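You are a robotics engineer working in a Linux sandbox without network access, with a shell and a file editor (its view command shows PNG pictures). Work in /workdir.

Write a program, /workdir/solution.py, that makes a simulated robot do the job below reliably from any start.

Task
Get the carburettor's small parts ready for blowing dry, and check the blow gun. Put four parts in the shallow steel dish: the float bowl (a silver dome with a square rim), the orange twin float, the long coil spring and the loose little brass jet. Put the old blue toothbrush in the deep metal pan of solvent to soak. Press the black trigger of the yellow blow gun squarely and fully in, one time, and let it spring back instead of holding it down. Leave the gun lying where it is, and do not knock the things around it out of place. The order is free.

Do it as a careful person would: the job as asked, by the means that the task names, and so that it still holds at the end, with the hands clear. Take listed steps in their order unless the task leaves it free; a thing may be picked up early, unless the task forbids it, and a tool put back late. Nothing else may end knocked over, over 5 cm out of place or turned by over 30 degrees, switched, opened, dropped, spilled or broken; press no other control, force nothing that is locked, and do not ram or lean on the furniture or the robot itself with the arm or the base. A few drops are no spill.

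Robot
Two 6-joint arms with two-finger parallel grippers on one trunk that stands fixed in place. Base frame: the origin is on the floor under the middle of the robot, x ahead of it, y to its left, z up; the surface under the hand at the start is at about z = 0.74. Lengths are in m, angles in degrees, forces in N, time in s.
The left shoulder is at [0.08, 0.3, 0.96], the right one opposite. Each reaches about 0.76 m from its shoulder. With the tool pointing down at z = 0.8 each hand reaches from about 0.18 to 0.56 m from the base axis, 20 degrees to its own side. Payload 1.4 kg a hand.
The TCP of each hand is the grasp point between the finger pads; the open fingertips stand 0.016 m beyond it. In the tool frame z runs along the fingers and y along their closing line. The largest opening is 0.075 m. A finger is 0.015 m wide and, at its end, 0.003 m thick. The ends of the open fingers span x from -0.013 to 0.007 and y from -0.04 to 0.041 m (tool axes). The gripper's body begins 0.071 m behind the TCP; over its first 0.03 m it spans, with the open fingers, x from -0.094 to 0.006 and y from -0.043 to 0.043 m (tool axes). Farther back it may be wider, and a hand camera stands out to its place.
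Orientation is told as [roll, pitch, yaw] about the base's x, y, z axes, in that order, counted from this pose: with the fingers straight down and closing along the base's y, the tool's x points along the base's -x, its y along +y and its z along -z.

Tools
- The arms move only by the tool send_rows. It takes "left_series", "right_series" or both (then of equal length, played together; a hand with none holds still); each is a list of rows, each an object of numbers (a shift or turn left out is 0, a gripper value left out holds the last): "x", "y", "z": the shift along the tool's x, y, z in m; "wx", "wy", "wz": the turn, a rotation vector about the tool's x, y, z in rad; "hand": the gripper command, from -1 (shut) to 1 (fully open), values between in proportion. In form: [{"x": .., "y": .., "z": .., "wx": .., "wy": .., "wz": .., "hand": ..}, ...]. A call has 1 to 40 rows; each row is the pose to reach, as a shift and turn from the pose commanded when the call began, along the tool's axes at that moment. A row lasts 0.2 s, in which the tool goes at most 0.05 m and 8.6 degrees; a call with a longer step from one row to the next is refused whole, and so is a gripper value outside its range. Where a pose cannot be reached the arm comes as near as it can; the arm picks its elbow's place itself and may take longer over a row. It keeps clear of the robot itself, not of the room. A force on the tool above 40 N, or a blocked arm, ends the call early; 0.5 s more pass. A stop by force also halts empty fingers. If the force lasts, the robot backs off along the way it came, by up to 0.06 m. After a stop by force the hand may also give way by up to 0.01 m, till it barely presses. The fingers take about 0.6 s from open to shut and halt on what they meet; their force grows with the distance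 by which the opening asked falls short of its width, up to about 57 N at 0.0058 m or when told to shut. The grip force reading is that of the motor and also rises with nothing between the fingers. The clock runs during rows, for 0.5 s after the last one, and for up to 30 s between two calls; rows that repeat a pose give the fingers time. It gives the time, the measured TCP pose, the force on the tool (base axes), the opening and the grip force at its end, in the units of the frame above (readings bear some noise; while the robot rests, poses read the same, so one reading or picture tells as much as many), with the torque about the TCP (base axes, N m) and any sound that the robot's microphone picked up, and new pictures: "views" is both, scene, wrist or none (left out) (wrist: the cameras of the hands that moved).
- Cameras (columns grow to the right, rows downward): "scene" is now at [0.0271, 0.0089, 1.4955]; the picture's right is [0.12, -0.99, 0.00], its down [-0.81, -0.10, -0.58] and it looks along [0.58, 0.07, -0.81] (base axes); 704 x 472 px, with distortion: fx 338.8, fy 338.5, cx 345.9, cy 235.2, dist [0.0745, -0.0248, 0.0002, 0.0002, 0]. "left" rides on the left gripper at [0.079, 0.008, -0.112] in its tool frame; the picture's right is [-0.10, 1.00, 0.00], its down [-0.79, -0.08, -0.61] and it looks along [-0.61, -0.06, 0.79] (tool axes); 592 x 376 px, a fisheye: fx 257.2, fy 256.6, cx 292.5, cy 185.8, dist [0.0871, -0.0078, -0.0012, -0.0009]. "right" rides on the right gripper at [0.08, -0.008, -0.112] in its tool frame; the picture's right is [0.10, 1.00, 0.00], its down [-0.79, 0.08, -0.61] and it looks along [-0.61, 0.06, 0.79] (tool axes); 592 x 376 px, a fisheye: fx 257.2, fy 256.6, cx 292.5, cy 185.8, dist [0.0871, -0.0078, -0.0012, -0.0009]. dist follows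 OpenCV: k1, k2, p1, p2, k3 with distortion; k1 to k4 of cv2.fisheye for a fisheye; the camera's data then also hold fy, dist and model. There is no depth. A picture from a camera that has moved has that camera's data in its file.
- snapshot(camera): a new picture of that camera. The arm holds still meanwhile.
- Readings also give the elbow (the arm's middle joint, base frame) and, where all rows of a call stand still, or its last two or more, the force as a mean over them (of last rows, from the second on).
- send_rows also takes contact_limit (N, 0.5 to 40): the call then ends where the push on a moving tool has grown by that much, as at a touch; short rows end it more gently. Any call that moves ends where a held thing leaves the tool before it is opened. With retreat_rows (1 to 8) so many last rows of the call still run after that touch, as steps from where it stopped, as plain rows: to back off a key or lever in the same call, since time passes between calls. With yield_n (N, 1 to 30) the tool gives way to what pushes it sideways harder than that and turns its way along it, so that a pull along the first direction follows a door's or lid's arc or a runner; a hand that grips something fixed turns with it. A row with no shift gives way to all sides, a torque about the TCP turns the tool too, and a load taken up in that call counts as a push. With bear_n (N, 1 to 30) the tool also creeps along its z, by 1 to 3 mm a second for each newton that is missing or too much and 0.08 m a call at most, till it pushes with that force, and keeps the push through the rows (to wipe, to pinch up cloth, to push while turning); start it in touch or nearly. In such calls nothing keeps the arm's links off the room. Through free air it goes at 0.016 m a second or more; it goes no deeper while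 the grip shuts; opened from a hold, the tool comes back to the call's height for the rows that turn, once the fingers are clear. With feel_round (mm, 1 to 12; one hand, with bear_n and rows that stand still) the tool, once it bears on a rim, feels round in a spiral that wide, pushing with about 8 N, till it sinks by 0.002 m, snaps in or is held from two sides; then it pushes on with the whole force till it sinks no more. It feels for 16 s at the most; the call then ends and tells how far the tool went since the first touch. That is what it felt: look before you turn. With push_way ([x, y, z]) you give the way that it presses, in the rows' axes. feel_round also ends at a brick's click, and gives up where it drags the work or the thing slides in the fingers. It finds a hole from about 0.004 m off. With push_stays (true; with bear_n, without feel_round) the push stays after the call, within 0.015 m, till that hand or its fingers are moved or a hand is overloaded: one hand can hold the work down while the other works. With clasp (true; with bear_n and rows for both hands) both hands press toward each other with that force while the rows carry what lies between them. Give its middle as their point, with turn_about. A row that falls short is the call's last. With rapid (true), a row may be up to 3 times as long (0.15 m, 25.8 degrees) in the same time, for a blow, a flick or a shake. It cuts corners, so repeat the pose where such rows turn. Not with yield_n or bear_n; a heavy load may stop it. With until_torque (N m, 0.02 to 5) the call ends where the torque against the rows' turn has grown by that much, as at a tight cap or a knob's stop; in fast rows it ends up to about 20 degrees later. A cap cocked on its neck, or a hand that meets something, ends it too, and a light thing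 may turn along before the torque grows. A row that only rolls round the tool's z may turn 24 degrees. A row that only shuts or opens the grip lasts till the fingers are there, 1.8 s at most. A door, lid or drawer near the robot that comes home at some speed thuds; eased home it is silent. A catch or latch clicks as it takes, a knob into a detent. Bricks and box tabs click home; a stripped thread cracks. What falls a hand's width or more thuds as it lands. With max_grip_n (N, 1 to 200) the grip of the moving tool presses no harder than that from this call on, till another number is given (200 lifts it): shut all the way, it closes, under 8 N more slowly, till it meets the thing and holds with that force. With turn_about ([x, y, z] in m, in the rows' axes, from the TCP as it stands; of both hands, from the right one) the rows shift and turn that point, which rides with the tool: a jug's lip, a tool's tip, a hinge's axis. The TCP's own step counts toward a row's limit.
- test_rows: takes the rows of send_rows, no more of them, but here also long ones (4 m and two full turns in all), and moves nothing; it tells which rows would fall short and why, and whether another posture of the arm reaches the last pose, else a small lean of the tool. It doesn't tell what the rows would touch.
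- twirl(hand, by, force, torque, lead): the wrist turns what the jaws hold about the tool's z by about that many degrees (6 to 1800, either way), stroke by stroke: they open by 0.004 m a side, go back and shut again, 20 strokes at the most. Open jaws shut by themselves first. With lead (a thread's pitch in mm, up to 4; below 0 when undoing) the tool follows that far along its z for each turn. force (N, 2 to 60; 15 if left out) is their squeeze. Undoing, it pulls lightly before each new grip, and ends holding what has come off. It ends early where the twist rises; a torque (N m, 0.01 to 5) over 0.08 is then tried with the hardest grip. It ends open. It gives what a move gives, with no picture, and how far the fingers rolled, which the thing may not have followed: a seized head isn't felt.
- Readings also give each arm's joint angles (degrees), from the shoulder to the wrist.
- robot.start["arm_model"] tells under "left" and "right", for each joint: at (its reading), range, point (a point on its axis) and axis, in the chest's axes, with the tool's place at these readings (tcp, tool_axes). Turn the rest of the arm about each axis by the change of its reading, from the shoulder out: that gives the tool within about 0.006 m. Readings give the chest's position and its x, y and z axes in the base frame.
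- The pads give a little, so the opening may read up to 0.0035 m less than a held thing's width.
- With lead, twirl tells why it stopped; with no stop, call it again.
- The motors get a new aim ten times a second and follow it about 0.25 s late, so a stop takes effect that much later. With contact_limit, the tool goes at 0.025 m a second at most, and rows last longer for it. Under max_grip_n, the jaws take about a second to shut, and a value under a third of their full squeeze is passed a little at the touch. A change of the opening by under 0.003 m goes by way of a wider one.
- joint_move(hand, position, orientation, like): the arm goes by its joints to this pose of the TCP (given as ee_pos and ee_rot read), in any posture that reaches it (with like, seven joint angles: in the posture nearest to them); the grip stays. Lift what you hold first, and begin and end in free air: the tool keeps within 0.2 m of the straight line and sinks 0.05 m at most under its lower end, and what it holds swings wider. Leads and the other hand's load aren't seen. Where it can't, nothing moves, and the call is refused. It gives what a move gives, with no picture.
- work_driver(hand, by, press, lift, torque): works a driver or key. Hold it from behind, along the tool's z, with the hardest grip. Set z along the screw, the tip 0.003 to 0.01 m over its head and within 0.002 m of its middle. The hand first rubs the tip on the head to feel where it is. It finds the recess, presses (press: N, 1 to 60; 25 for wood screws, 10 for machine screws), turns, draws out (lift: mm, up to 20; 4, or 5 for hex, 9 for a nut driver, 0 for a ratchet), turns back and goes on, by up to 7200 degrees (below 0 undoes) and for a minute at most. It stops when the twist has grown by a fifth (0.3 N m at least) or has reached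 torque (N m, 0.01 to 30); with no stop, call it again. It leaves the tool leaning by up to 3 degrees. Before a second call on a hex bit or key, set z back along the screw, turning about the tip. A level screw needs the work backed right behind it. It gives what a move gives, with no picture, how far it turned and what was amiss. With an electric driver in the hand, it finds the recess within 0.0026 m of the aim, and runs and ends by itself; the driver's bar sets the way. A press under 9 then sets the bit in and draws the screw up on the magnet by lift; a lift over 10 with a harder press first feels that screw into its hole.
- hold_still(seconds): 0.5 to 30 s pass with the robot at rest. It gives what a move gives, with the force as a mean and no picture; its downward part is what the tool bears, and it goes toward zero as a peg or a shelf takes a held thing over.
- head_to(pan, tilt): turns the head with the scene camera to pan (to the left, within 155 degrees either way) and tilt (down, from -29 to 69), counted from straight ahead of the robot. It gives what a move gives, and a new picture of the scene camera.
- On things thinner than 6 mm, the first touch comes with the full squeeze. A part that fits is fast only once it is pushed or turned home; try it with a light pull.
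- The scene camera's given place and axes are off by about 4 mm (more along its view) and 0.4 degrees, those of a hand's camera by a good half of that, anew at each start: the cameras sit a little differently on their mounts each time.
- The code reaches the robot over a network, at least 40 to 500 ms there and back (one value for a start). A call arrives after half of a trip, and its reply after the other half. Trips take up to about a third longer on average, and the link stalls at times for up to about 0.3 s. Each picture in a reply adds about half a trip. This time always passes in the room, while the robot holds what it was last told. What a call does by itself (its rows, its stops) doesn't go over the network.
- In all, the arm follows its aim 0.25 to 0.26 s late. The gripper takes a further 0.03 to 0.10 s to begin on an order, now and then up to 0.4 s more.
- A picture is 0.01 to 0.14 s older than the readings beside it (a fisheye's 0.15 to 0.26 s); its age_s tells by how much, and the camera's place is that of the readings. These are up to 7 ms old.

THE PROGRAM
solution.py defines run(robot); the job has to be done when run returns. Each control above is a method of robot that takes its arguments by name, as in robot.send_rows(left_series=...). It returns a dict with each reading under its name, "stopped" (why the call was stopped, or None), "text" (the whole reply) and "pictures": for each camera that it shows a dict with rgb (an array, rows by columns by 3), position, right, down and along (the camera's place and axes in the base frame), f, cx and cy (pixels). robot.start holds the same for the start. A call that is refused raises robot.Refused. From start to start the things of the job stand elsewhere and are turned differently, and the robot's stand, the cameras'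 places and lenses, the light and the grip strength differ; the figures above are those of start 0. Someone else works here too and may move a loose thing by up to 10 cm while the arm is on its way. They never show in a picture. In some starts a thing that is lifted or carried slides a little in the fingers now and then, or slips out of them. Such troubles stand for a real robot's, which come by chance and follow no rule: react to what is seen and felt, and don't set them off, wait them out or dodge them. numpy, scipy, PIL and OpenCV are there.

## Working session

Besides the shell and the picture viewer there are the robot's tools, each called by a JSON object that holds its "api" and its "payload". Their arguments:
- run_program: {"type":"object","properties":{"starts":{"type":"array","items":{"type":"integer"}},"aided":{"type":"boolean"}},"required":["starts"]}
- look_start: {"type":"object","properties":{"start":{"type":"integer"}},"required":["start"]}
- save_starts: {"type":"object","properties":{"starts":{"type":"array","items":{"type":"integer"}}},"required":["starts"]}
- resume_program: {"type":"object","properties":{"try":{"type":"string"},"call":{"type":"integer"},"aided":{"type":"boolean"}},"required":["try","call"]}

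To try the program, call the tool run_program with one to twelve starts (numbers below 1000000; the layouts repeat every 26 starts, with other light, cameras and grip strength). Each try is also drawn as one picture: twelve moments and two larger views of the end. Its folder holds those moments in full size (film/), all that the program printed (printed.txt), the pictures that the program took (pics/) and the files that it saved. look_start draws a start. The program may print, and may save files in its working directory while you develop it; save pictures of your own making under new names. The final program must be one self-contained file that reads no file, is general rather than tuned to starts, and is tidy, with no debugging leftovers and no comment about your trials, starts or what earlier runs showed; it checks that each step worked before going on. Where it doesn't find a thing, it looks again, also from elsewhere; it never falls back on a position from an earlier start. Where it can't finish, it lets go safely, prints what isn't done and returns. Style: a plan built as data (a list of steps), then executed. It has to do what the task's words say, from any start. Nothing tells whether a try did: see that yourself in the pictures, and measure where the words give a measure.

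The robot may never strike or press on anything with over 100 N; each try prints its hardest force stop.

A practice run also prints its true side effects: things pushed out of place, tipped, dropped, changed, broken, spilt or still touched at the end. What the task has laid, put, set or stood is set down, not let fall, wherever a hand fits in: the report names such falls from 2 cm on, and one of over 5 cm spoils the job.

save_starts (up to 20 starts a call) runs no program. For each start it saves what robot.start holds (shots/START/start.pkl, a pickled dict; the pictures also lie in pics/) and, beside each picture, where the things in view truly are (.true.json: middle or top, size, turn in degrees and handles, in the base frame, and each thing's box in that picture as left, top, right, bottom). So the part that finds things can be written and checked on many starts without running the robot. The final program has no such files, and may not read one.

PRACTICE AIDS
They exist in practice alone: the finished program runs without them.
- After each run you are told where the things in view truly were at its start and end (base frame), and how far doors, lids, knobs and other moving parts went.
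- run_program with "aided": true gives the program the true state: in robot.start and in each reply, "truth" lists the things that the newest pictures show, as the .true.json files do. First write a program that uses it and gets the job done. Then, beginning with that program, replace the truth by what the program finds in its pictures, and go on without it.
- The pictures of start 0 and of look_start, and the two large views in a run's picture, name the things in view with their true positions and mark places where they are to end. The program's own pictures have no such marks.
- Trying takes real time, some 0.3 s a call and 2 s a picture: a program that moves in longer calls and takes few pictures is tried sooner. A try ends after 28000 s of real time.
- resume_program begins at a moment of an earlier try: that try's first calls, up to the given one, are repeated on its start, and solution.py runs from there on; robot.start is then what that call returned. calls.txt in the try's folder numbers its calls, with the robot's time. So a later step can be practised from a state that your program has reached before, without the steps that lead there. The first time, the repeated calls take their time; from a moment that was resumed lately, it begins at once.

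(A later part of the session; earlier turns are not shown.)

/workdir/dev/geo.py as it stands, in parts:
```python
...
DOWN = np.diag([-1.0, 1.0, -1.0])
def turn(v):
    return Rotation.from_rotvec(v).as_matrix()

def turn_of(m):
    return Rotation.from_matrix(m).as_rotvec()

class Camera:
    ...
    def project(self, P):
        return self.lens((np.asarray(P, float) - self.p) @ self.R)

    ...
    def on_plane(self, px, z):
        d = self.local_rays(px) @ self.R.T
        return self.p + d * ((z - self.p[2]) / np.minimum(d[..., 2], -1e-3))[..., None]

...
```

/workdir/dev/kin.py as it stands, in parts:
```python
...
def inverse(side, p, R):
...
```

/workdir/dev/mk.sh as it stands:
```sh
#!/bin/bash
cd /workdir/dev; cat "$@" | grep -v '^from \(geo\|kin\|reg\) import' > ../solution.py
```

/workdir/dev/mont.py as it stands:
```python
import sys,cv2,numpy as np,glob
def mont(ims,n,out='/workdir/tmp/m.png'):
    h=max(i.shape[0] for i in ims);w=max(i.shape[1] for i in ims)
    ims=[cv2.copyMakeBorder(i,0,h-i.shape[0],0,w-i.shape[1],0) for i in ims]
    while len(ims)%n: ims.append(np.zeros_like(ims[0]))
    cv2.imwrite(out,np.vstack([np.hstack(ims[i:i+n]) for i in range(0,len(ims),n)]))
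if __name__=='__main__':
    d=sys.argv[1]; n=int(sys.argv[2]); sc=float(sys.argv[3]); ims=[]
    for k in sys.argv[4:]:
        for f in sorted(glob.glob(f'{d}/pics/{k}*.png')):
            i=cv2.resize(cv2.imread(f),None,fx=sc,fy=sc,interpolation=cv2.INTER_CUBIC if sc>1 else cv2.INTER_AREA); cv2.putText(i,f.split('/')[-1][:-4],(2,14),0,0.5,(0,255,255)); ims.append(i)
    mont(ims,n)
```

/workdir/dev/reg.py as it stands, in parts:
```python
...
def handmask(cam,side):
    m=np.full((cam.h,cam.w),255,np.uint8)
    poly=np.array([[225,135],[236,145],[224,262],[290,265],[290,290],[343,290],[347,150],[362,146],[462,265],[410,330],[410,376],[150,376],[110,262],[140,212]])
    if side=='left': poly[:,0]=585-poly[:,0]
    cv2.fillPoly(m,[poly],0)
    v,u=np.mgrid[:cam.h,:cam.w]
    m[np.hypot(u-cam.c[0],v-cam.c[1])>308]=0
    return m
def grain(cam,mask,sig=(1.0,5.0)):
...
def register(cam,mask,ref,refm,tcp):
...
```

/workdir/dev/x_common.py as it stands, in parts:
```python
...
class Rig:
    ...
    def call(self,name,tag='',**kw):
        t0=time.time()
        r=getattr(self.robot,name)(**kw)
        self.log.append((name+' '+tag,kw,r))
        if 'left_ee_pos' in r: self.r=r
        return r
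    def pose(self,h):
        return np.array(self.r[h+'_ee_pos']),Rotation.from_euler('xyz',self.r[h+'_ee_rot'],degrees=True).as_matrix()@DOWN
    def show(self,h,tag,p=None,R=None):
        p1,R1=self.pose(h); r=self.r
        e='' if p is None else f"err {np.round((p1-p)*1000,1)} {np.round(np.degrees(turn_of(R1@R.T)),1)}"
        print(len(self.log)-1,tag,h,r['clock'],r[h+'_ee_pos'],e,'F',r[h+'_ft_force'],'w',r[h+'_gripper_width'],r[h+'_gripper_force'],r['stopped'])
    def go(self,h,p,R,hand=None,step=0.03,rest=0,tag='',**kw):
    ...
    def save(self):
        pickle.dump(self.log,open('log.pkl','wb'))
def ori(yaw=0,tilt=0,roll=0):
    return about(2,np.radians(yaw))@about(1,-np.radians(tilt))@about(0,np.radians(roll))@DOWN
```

View /workdir/tmp/m.png

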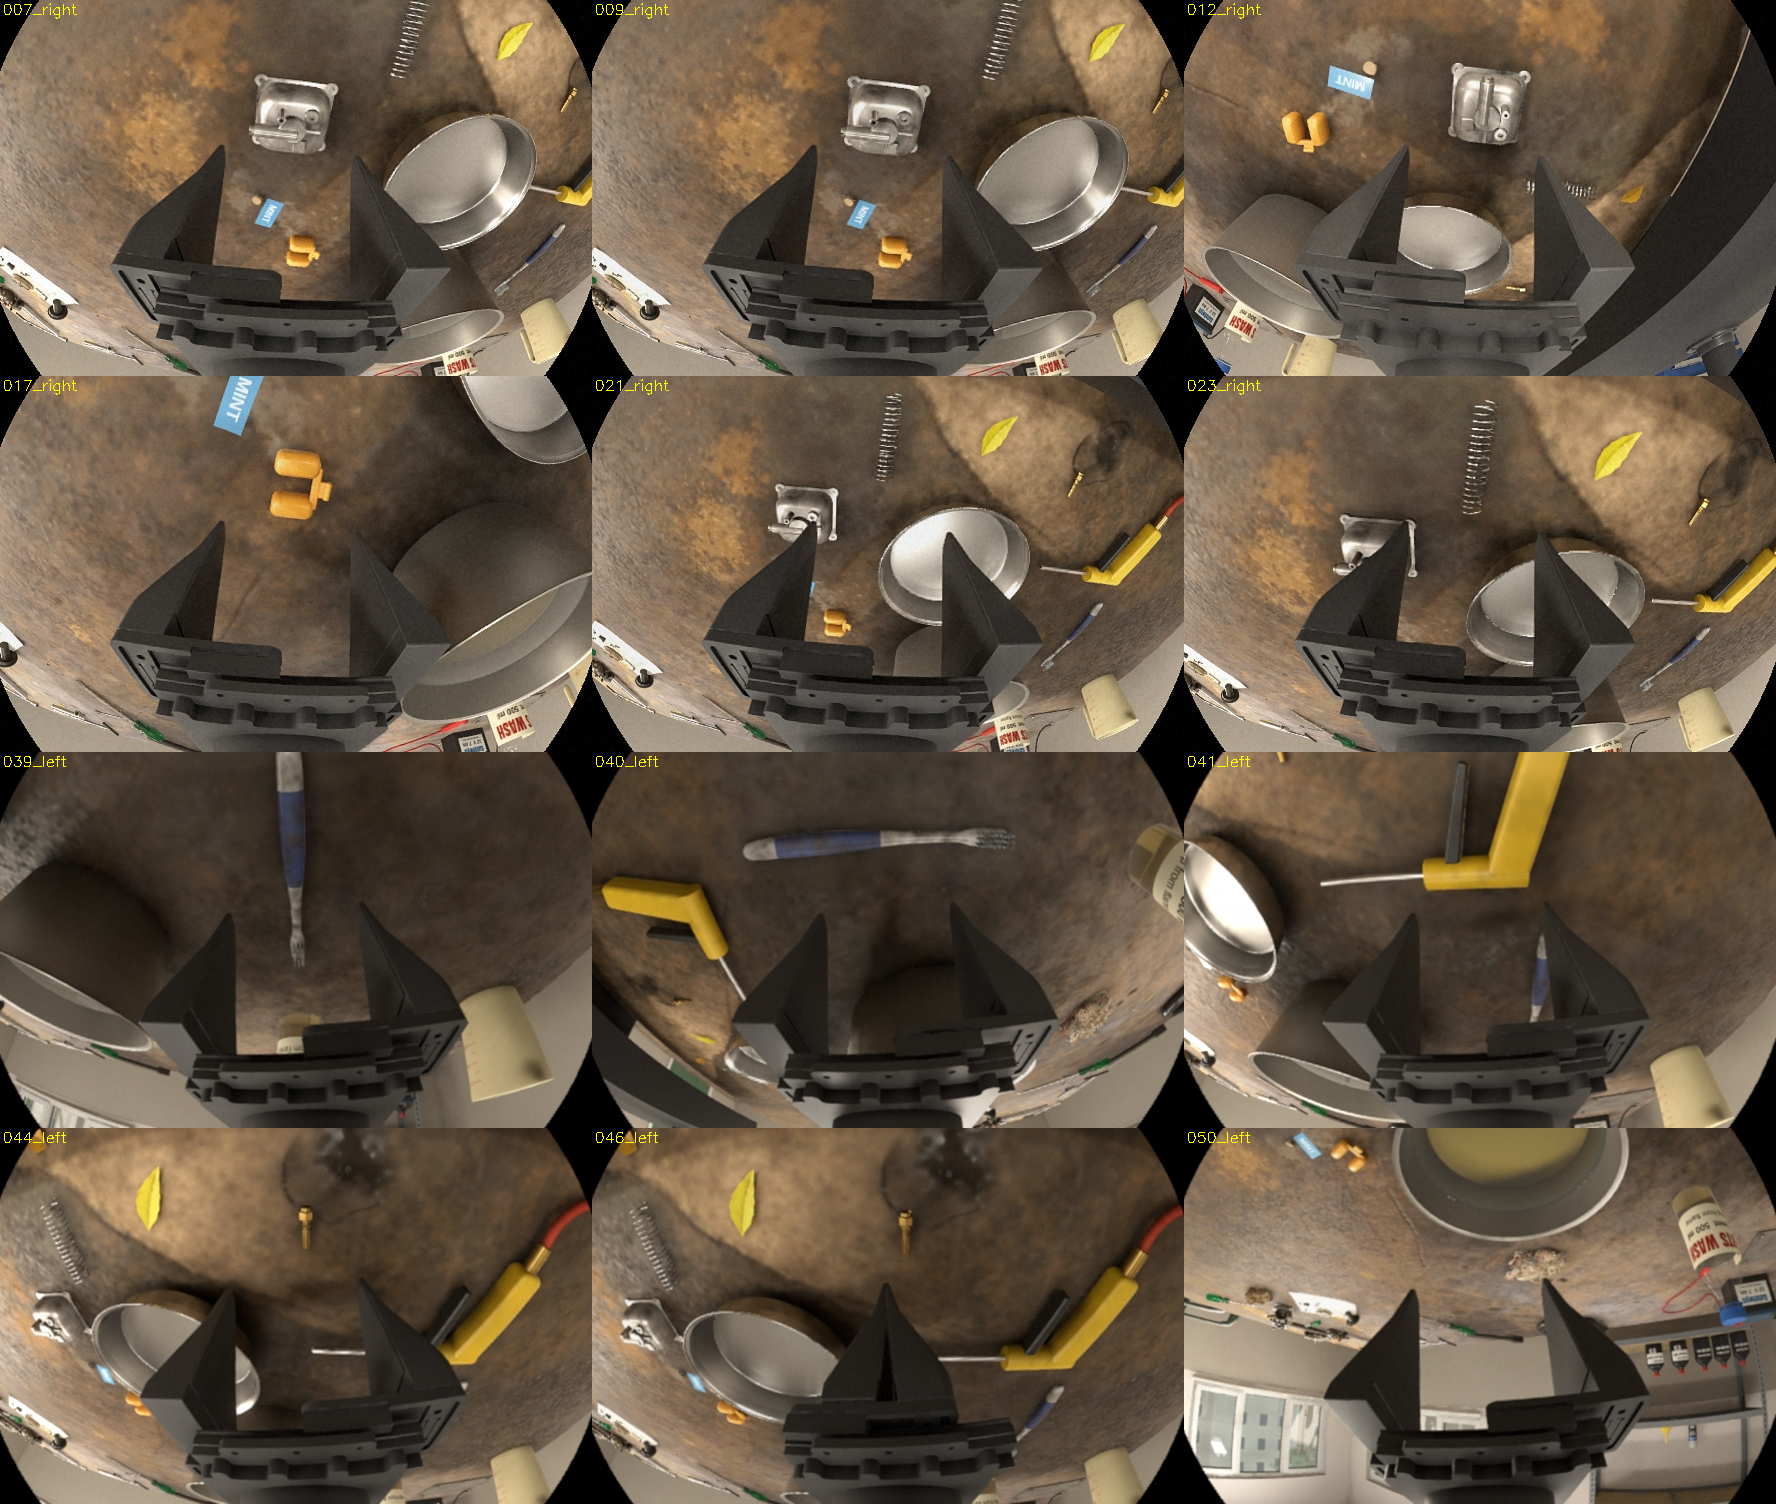

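```bash
cd /workdir; cat > dev/t3.py <<'E'
import pickle,sys
sys.path.insert(0,'dev')
from reg import *
from mont import mont
L=pickle.load(open('runs/003_start11/log.pkl','rb'))
sc=Camera(L[3][2]['pictures']['scene'])
ref,refm=grain(sc,np.full((sc.h,sc.w),255,np.uint8))
last=None
for i,(n,kw,r) in enumerate(L):
    if 'left_ee_pos' in r: last=r
    for h in ('left','right'):
        if h in r['pictures']:
            c=Camera(r['pictures'][h])
            o=register(c,handmask(c,h),ref,refm,np.array(last[h+'_ee_pos']))
            Rt=Rotation.from_euler('xyz',last[h+'_ee_rot'],degrees=True).as_matrix()@DOWN
            print(i,h,last[h+'_ee_pos'],last[h+'_ee_rot'],o and f"{np.round(o[0][:3]*1000,1)} {np.round(np.degrees(o[0][3:]),1)} tool {np.round(Rt.T@o[0][:3]*1000,1)} {np.round(np.degrees(Rt.T@o[0][3:]),1)} {o[1]}/{o[2]}")
E
python3 dev/t3.py; python3 dev/mont.py runs/003_start11 2 1.5 055_r 057 059 055_s
```

```text
0 left [0.3034, 0.3, 1.032] [-0.4, 0.9, -0.2] [ 2.2 -4.3 -0.6] [-1.4 -5.   3. ] tool [-2.2 -4.3  0.6] [ 1.5 -5.  -3. ] 418/535
0 right [0.2803, -0.1796, 1.0331] [0.3, 0.1, 0.1] [ 5.7  2.1 -2.4] [-0.4 -1.8  1.6] tool [-5.7  2.1  2.4] [ 0.4 -1.8 -1.6] 576/717
4 right [0.3202, -0.2336, 0.9014] [0.0, -0.2, 0.0] [ 4.7 -2.2 -0.1] [-0.6 -1.6  1.1] tool [-4.7 -2.2  0.1] [ 0.6 -1.6 -1.1] 302/392
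5 right [0.3244, -0.2293, 0.823] [0.1, -0.9, 0.3] [6.7 0.1 1.9] [-0.6 -1.5  1.6] tool [-6.8  0.1 -1.8] [ 0.6 -1.5 -1.6] 195/237
7 right [0.3192, -0.2302, 0.8182] [-0.1, 0.3, -0.1] [ 7.5  0.8 -0.9] [-0.6 -1.7  1.6] tool [-7.5  0.8  0.9] [ 0.6 -1.7 -1.6] 188/227
8 right [0.3192, -0.2302, 0.8182] [-0.1, 0.3, -0.1] [ 6.5  0.5 -1.4] [-0.6 -1.5  1.6] tool [-6.5  0.6  1.4] [ 0.6 -1.5 -1.6] 184/218
9 right [0.3869, -0.2283, 0.8009] [-0.1, 0.2, -0.3] [ 3.9  2.1 -0.7] [-0.6 -1.7  1.9] tool [-3.9  2.2  0.6] [ 0.6 -1.7 -1.8] 139/166
11 right [0.3244, -0.2221, 0.8232] [-0.6, -0.3, 89.7] [ 3.8  1.6 -0.2] [ 0.  -1.5  0.1] tool [-1.6 -3.8  0.2] [ 1.5 -0.  -0.1] 86/106
12 right [0.3205, -0.2382, 0.8201] [-0.1, 0.1, -79.0] [ 5.6 -0.9 -1. ] [-0.9 -1.2  2.4] tool [-2.   5.3  1. ] [-1.  -1.1 -2.4] 172/202
14 right [0.5005, -0.1998, 0.7918] [0.0, 0.1, 0.2] [ 4.  -0.6  0.2] [-0.6 -1.3  1.3] tool [-4.  -0.6 -0.2] [ 0.6 -1.3 -1.3] 139/166
15 right [0.4919, -0.1936, 0.789] [-2.0, -0.3, 78.6] [ 5.1  1.  -0.8] [-0.2 -1.4  0.2] tool [-2.  -4.8  1. ] [ 1.4 -0.1 -0.2] 106/141
17 right [0.2711, -0.1589, 0.8535] [0.0, 0.4, -0.3] [11.  -0.1 -2.5] [-0.4 -1.5  1.7] tool [-11.1  -0.1   2.4] [ 0.4 -1.5 -1.7] 250/324
18 right [0.272, -0.1582, 0.7935] [0.6, -0.9, -0.3] [6.7 0.8 1.7] [-0.4 -1.6  1.6] tool [-6.7  0.8 -1.6] [ 0.3 -1.6 -1.6] 156/196
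31 left [0.4975, 0.2009, 0.8946] [0.3, 1.2, 0.4] [15.8 -7.1 24.8] [-3.2 -8.5  3.1] tool [-15.2  -7.1 -25.2] [ 3.3 -8.5 -3.1] 269/330
32 left [0.5044, 0.1989, 0.8071] [-1.0, -11.5, 0.2] [-14.   -0.7  -6.6] [-2.4 -1.5  2.7] tool [15.  -0.6  3.6] [ 1.8 -1.5 -3.1] 137/173
33 left [0.5046, 0.1695, 0.8048] [1.0, 0.1, -90.2] [-2.5 -1.4  0.1] [-3.2 -3.6  4.3] tool [-1.4 -2.5 -0.2] [-3.6 -3.2 -4.4] 131/176
34 left [0.3663, 0.1526, 0.7932] [0.8, 1.6, -0.5] [ 1.7 -7.4 -0.4] [-2.6 -3.6  1.9] tool [-1.8 -7.4  0.3] [ 2.6 -3.6 -1.9] 98/169
35 left [0.3005, 0.1487, 0.8017] [0.0, -0.3, -0.2] [ 4.7 -9.7 -0.4] [-3.  -3.1  3.2] tool [-4.7 -9.7  0.4] [ 3.  -3.1 -3.2] 135/183
36 left [0.2786, 0.0298, 0.7834] [-0.5, -0.5, 0.1] [-0.9 -7.7  1. ] [-3.9 -2.3  3. ] tool [ 0.9 -7.8 -0.9] [ 3.9 -2.3 -3. ] 99/153
37 left [0.2801, 0.0296, 0.7798] [-0.1, -0.1, 0.3] [ -3.9 -12.3  -0.6] [-3.7 -2.2  2.9] tool [  4.  -12.3   0.6] [ 3.7 -2.2 -2.9] 84/134
38 left [0.2805, 0.0294, 0.7797] [0.2, 0.2, 0.3] [ -4.1 -12.4  -0.5] [-3.7 -2.3  2.9] tool [  4.2 -12.4   0.5] [ 3.7 -2.2 -2.9] 88/133
40 left [0.5017, -0.0041, 0.9095] [-0.9, -19.0, -27.4] [ 18.6 -23.   29.1] [-6.1 -7.   2. ] tool [-35.1 -12.1 -18.5] [ 1.4 -9.1 -2.5] 54/108
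41 left [0.5001, -0.0025, 0.9022] [-0.8, -17.9, -27.7] [ 4.9 -0.3  1. ] [-2.2 -1.   2.1] tool [-4.6  2.   0.4] [ 0.8 -1.9 -2.4] 3/17
44 right [0.3704, -0.0368, 0.9825] [-0.7, -60.0, 91.1] [-4.9  2.5 -0.7] [-1.2 -2.5 -0.4] tool [-0.7  4.9  2.5] [ 1.6  1.3 -1.9] 42/90
46 right [0.3705, -0.0367, 0.9826] [-0.8, -60.1, 91.2] [-2.3  1.8 -2.8] [ 0.  -2.8  0.1] tool [1.5 2.4 3. ] [ 1.4  0.  -2.5] 43/95
48 right [0.3706, -0.0368, 0.9826] [-0.8, -60.1, 91.2] [-0.7  3.4 -0.3] [-0.4 -2.8  0.3] tool [-1.4  0.7  3.1] [ 1.2  0.4 -2.6] 48/98
```

View /workdir/tmp/m.png

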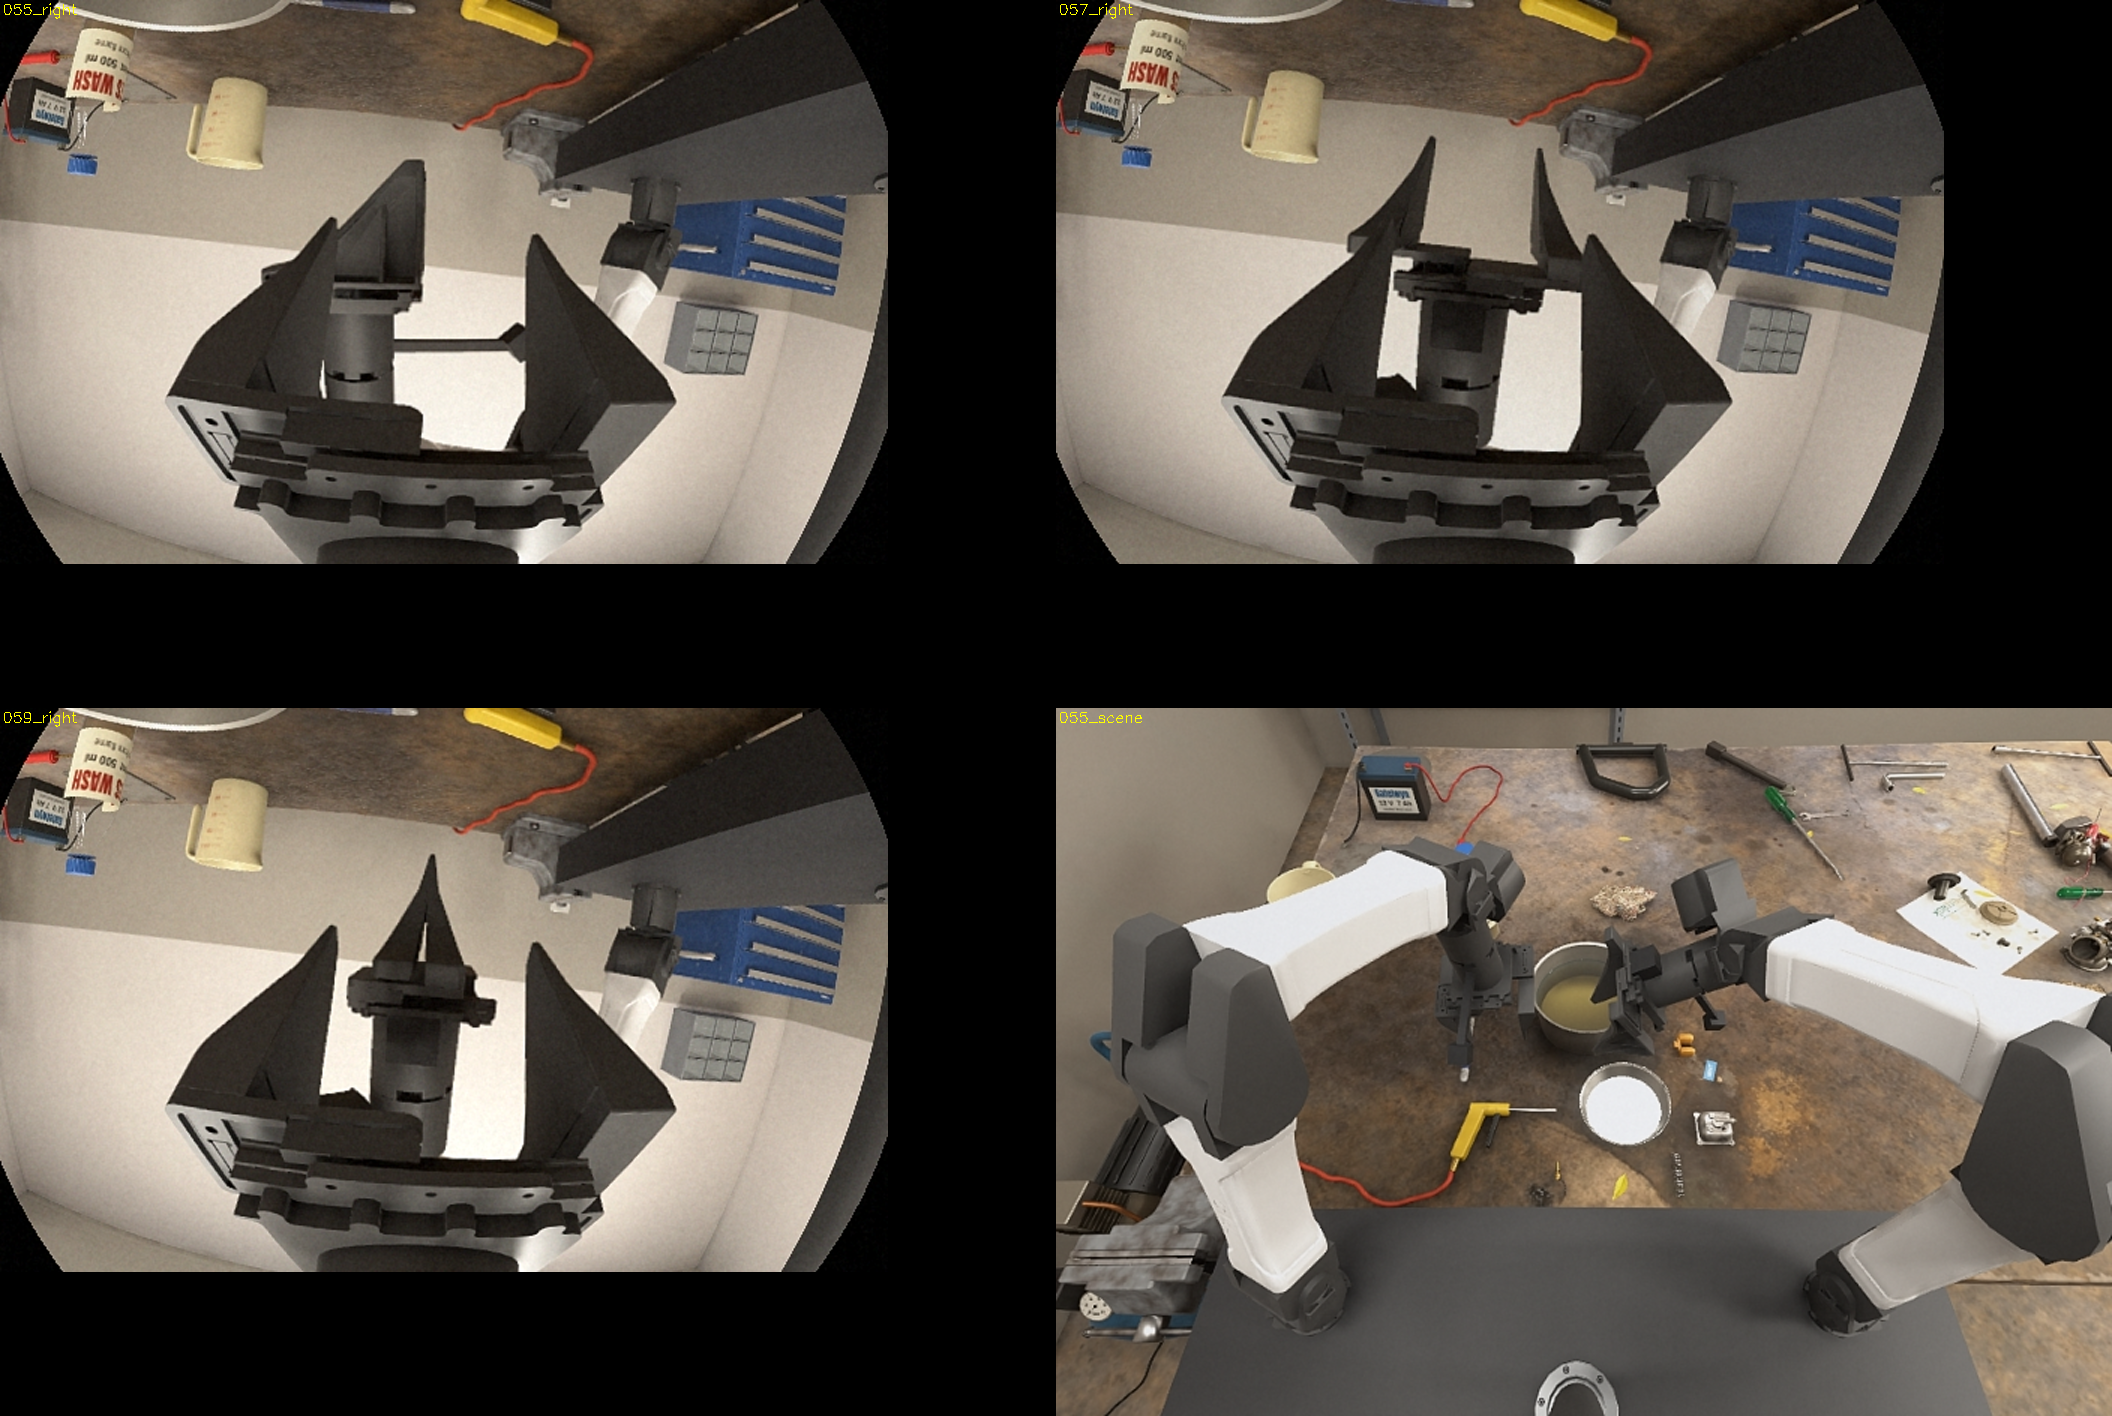

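```bash
cd /workdir; cat > dev/t4.py <<'E'
import pickle,sys
sys.path.insert(0,'dev')
from reg import *
from mont import mont
L=pickle.load(open('runs/003_start11/log.pkl','rb'))
sc=Camera(L[3][2]['pictures']['scene'])
ref,refm=grain(sc,np.full((sc.h,sc.w),255,np.uint8))
def cam(i,h):
    j=i
    while 'left_ee_pos' not in L[j][2]: j-=1
    c=Camera(L[i][2]['pictures'][h]); register(c,handmask(c,h),ref,refm,np.array(L[j][2][h+'_ee_pos'])); return c,L[j][2]
def plane(c,o,a,b,ra,rb,res,g=0.01,gam=1.0):
    A,B=np.meshgrid(np.arange(ra[0],ra[1],res),np.arange(rb[0],rb[1],res))
    px=c.project(o+A[...,None]*a+B[...,None]*b).astype(np.float32)
    im=cv2.remap(c.rgb,px[...,0],px[...,1],cv2.INTER_CUBIC)
    im=(255*(im/255)**gam).astype(np.uint8)[...,::-1].copy()
    for u in np.arange(np.ceil(ra[0]/g),ra[1]/g):
        for v in np.arange(np.ceil(rb[0]/g),rb[1]/g):
            cv2.circle(im,(int(round((u*g-ra[0])/res)),int(round((v*g-rb[0])/res))),2 if u%5==0 and v%5==0 else 1,(0,0,255) if u==0 or v==0 else (0,255,0),-1)
    return im
if __name__=='__main__':
    ims=[]
    for i in (44,46,48):
        c,r=cam(i,'right')
        p=np.array(r['left_ee_pos'])+[0,-0.006,0]; R=turn(np.radians([-3,-3.3,3]))@Rotation.from_euler('xyz',r['left_ee_rot'],degrees=True).as_matrix()@DOWN
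        if i==44: ims.append(plane(c,p-0.0375*R[:,1],R[:,0],R[:,2],(-.12,.12),(-.2,.04),0.0004,gam=.6)); ims.append(plane(c,p,R[:,0],R[:,2],(-.12,.12),(-.2,.04),0.0004,gam=.6))
        else: ims.append(plane(c,p,R[:,1],R[:,2],(-.12,.12),(-.2,.04),0.0004,gam=.6));ims.append(plane(c,p-0.06*R[:,0],R[:,1],R[:,2],(-.12,.12),(-.2,.04),0.0004,gam=.6))
    mont(ims,3)
    c,r=cam(44,'right')
    for z in (0.86,0.87,0.88,0.893): print(z,c.on_plane(np.array([[557,176],[887,62]])/1.5,z)[:,0], sc.on_plane([[350,334]],z)[:,0])
E
python3 dev/t4.py
```

```text
0.86 [0.18479291 0.1799856 ] [0.16377015]
0.87 [0.20158791 0.19720837] [0.16150332]
0.88 [0.21838291 0.21443113] [0.15923649]
0.893 [0.24021641 0.23682073] [0.15628961]
```

View /workdir/tmp/m.png

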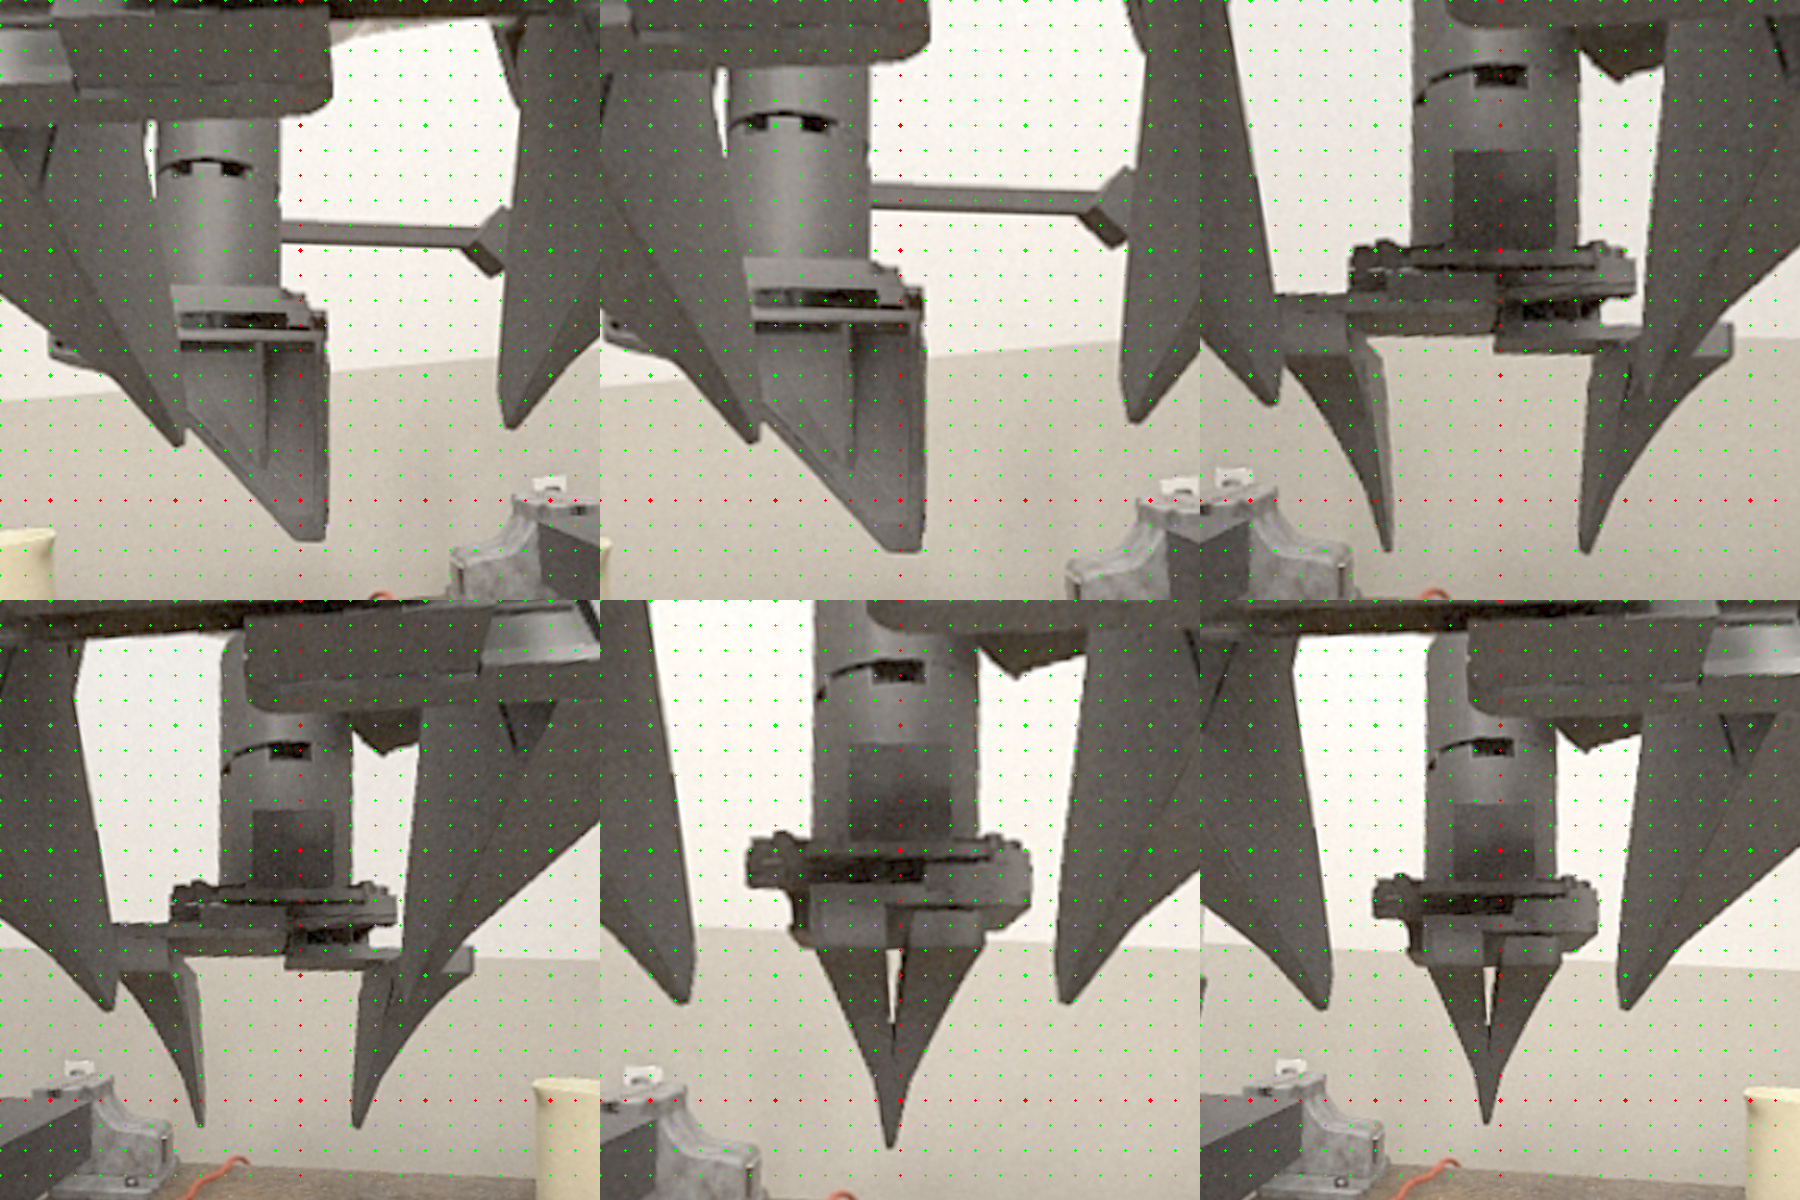

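```bash
cd /workdir; cat > dev/t5.py <<'E'
from t4 import *
X,Y,Z=np.eye(3)
ims=[]
def top(i,h,o,r=0.06,res=0.00027): 
    c,_=cam(i,h); ims.append(plane(c,np.array(o),X,-Y,(-r,r),(-r,r),res*r/0.06,gam=.75))
top(7,'right',[0.32,-0.23,0.742]);top(9,'right',[0.32,-0.23,0.742]);top(11,'right',[0.32,-0.23,0.742]);top(12,'right',[0.32,-0.23,0.742])
top(14,'right',[0.48,-0.197,0.749],0.04);top(15,'right',[0.48,-0.197,0.749],0.04)
top(36,'left',[0.246,0.03,0.743],0.04);top(18,'right',[0.24,-0.16,0.748],0.05)
top(34,'left',[0.3,0.13,0.75],0.1);top(35,'left',[0.3,0.13,0.75],0.1)
top(33,'left',[0.5,0.2,0.746],0.11);top(17,'right',[0.35,-0.08,0.742],0.1)
mont(ims,4)
E
python3 dev/t5.py
```

```text
(no output)
```

View /workdir/tmp/m.png

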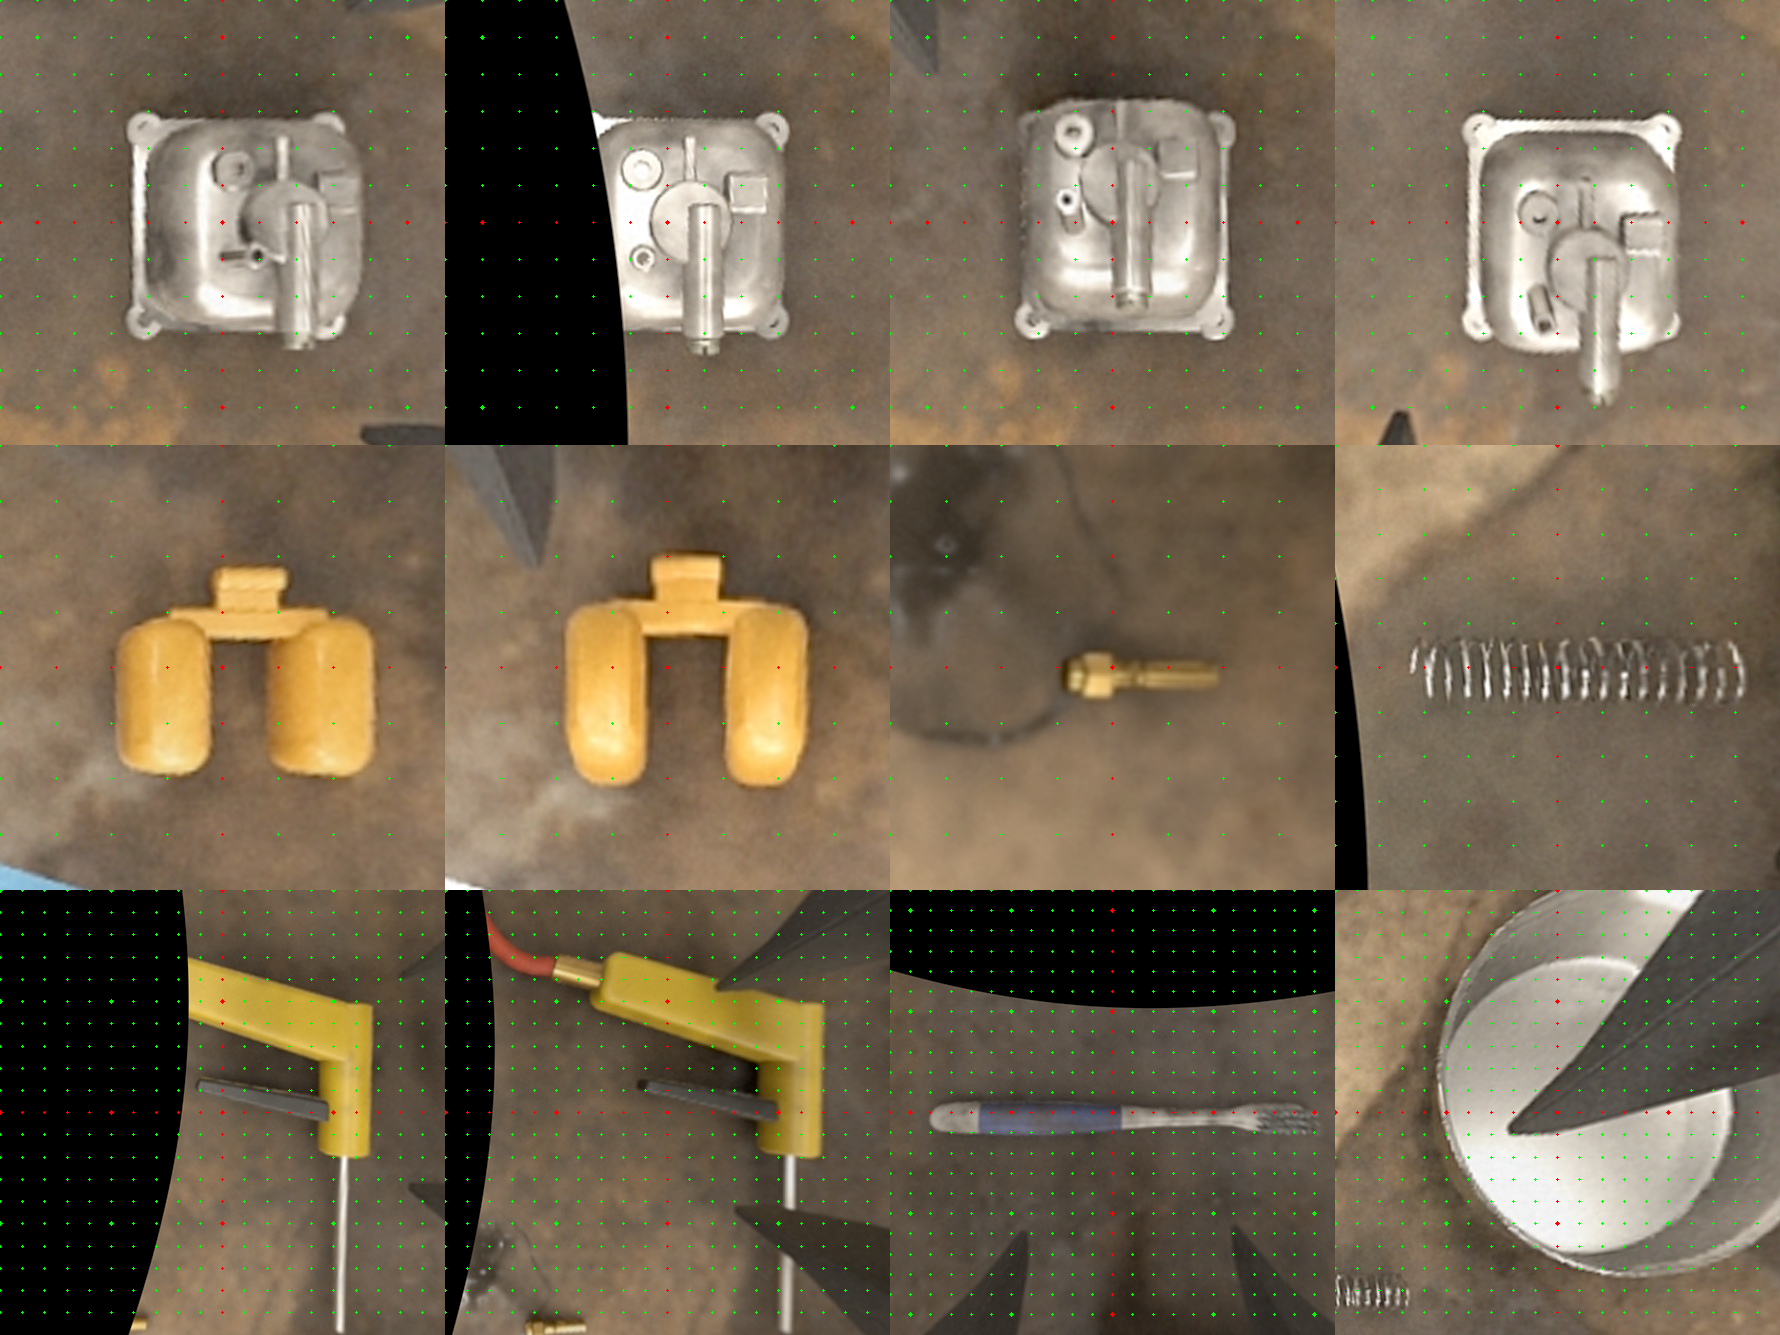

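```bash
cd /workdir; python3 -c "
import pickle
L=pickle.load(open('runs/003_start11/log.pkl','rb'))
for i in (31,40,41): print([l for l in L[i][2]['text'].split('\n') if not l.startswith(('right_','chest'))],list(L[i][2].keys())[-8:])
"
cat > dev/x2.py <<'E'
class Rig2(Rig):
    def sync(self,h,p,R):
        self.call('joint_move',hand=h,position=list(p),orientation=Rotation.from_matrix(R@DOWN).as_euler('xyz',degrees=True).tolist())
        self.C=getattr(self,'C',{}); self.C[h]=(np.array(p,float),R); self.show(h,'sync',p,R)
    def cmd(self,h,p,R,hand=None,step=0.03,rest=0,tag='',**kw):
        p=np.array(p,float)
        p0,R0=self.C[h]
        d=R0.T@(p-p0); w=turn_of(R0.T@R)
        n=int(max(np.linalg.norm(d)/step,np.degrees(np.linalg.norm(w))/7))+1
        rows=[dict(zip(('x','y','z','wx','wy','wz'),map(float,np.r_[d,w]*min(1,(k+1)/n)))) for k in range(n+rest)]
        if hand is not None:
            for r in rows: r['hand']=hand
        r=self.call('send_rows',tag,**{h+'_series':rows},**kw)
        self.C[h]=(p,R)
        self.show(h,tag,p,R)
        print('    dq',np.round(np.delete(r[h+'_joint angles'],2)-np.degrees(inverse(h,p,R)),2),[l for l in r['text'].split('\n') if not l.startswith(('right','left','chest','clock','head'))])
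        return r
    def look(self,h):
        r=self.call('snapshot',camera=h)
        c=Camera(r['pictures'][h]); p,R=self.pose(h)
        o=register(c,handmask(c,h),self.ref,None,p)
        print('    look',np.round(o[0][:3]*1000,1),np.round(np.degrees(o[0][3:]),1),o[1],o[2],np.round(R.T@(r['pictures'][h]['position']-p),4))
        self.d=o[0][:3]; self.Q=turn(o[0][3:])
def run(robot):
    g=Rig2(robot)
    try:
        g.go('left',[0.22,0.42,1.0],ori(35)); g.sync('left',[0.22,0.42,1.0],ori(35))
        g.go('right',[0.22,-0.42,1.0],ori(-35))
        r=g.call('head_to',pan=0,tilt=60)
        sc=Camera(r['pictures']['scene'])
        g.ref,_=grain(sc,np.full((sc.h,sc.w),255,np.uint8))
        h='left'
        g.cmd(h,[0.4975,0.2,0.9],ori(0,10),rest=2); g.look(h)
        g.call('hold_still',seconds=3); g.show(h,'hold',*g.C[h]); g.look(h)
        for p,t in (([0.62,0.25,0.83],45),([0.62,0.25,0.80],45),([0.63,0.25,0.80],45),([0.62,0.26,0.80],45),([0.62,0.25,0.81],45),([0.45,0.3,0.81],15),([0.45,0.3,0.78],15),([0.45,0.305,0.78],15),([0.45,0.30,0.78],15),([0.445,0.30,0.78],15),([0.45,0.30,0.78],15)):
            g.cmd(h,p,ori(0,t),rest=2); g.look(h)
        R=g.Q.T@ori(0,15)
        for z in (0.765,0.76,0.755,0.75,0.745,0.74,0.79):
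            g.cmd(h,[0.45,0.3,z],R,step=0.01,rest=2,hand=0); g.look(h)
        tgt=np.array([0.302+0.004,0.142-0.002,0.762])+0.024*np.array([np.sin(np.radians(16)),np.cos(np.radians(16)),0])
        g.cmd(h,tgt+[0,0,0.05]-g.d,g.Q.T@ori(-16),rest=2,hand=1); g.look(h)
        for dz in (0.03,0.025,0.0,0.0):
            p,R=g.pose(h); cp,cR=g.C[h]
            g.cmd(h,cp+tgt+[0,0,dz]-g.d-p,g.Q.T@ori(-16)@R.T@cR,step=0.01,rest=2); g.look(h)
            print('true err',np.round((g.pose(h)[0]+g.d-tgt)*1000,1))
        for w in (0.06,0.055,0.051,0.047,0.043,0.039,0.035):
            g.cmd(h,*g.C[h],hand=w/0.0375-1,views='wrist',max_grip_n=30)
        g.cmd(h,*g.C[h],hand=1,views='wrist')
        g.cmd(h,g.C[h][0]+[0,0,0.05],g.C[h][1],rest=2); g.look(h)
    finally:
        g.save()
E
sed -i "s/^if __name__=='__main__':/if __name__=='__regtest__':/" dev/reg.py; dev/mk.sh geo.py kin.py reg.py x_common.py x2.py
```

```text
['clock: 46.9', 'left_ee_pos: [0.4975, 0.2009, 0.8946]', 'left_ee_rot: [0.3, 1.2, 0.4]', 'left_ft_force: [12.5, -2.2, 0.9]', 'left_ft_torque: [-0.02, 0.03, 0.0]', 'left_gripper_width: 0.075', 'left_gripper_force: 0.1', 'left_joint angles: [11.6, 59.7, 0.0, 34.8, 86.7, 90.0, 12.0]', 'left_elbow: [0.3032, 0.25, 1.0929]', "left joints allow a turn about the tool's z of: [130.0, -110.0]", 'head pan, tilt: [0.0, 60.0]'] ['right_joint angles', 'right_elbow', "left joints allow a turn about the tool's z of", 'chest position', 'chest axes', 'head pan, tilt', 'truth', 'pictures']
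['clock: 65.6', 'left_ee_pos: [0.5017, -0.0041, 0.9095]', 'left_ee_rot: [-0.9, -19.0, -27.4]', 'left_ft_force: [1.7, -1.4, -1.0]', 'left_ft_torque: [0.02, 0.02, 0.06]', 'left_gripper_width: 0.075', 'left_gripper_force: 0.1', 'left_joint angles: [34.4, 67.1, 0.0, 16.2, 77.7, 91.4, 6.7]', 'left_elbow: [0.2769, 0.151, 1.0629]', "left hand out of reach, approached as far as the arm can: row 7 (row 7: the arm can't take that pose from this posture; short by 0.021 m and 4.0 degrees)", "left joints allow a turn about the tool's z of: [30.0, -20.0]", 'head pan, tilt: [0.0, 60.0]'] ['right_joint angles', 'right_elbow', "left joints allow a turn about the tool's z of", 'chest position', 'chest axes', 'head pan, tilt', 'truth', 'pictures']
['clock: 66.6', 'left_ee_pos: [0.5001, -0.0025, 0.9022]', 'left_ee_rot: [-0.8, -17.9, -27.7]', 'left_ft_force: [5.6, -4.6, -2.1]', 'left_ft_torque: [0.06, 0.09, 0.07]', 'left_gripper_width: 0.075', 'left_gripper_force: 0.1', 'left_joint angles: [34.3, 66.7, 0.0, 18.5, 76.8, 91.2, 6.3]', 'left_elbow: [0.2769, 0.152, 1.064]', "left hand out of reach, approached as far as the arm can: row 1 (row 1: the arm can't take that pose from this posture; short by 0.007 m and 5.0 degrees)", "left joints allow a turn about the tool's z of: [120.0, -110.0]", 'head pan, tilt: [0.0, 60.0]'] ['right_joint angles', 'right_elbow', "left joints allow a turn about the tool's z of", 'chest position', 'chest axes', 'head pan, tilt', 'truth', 'pictures']
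```

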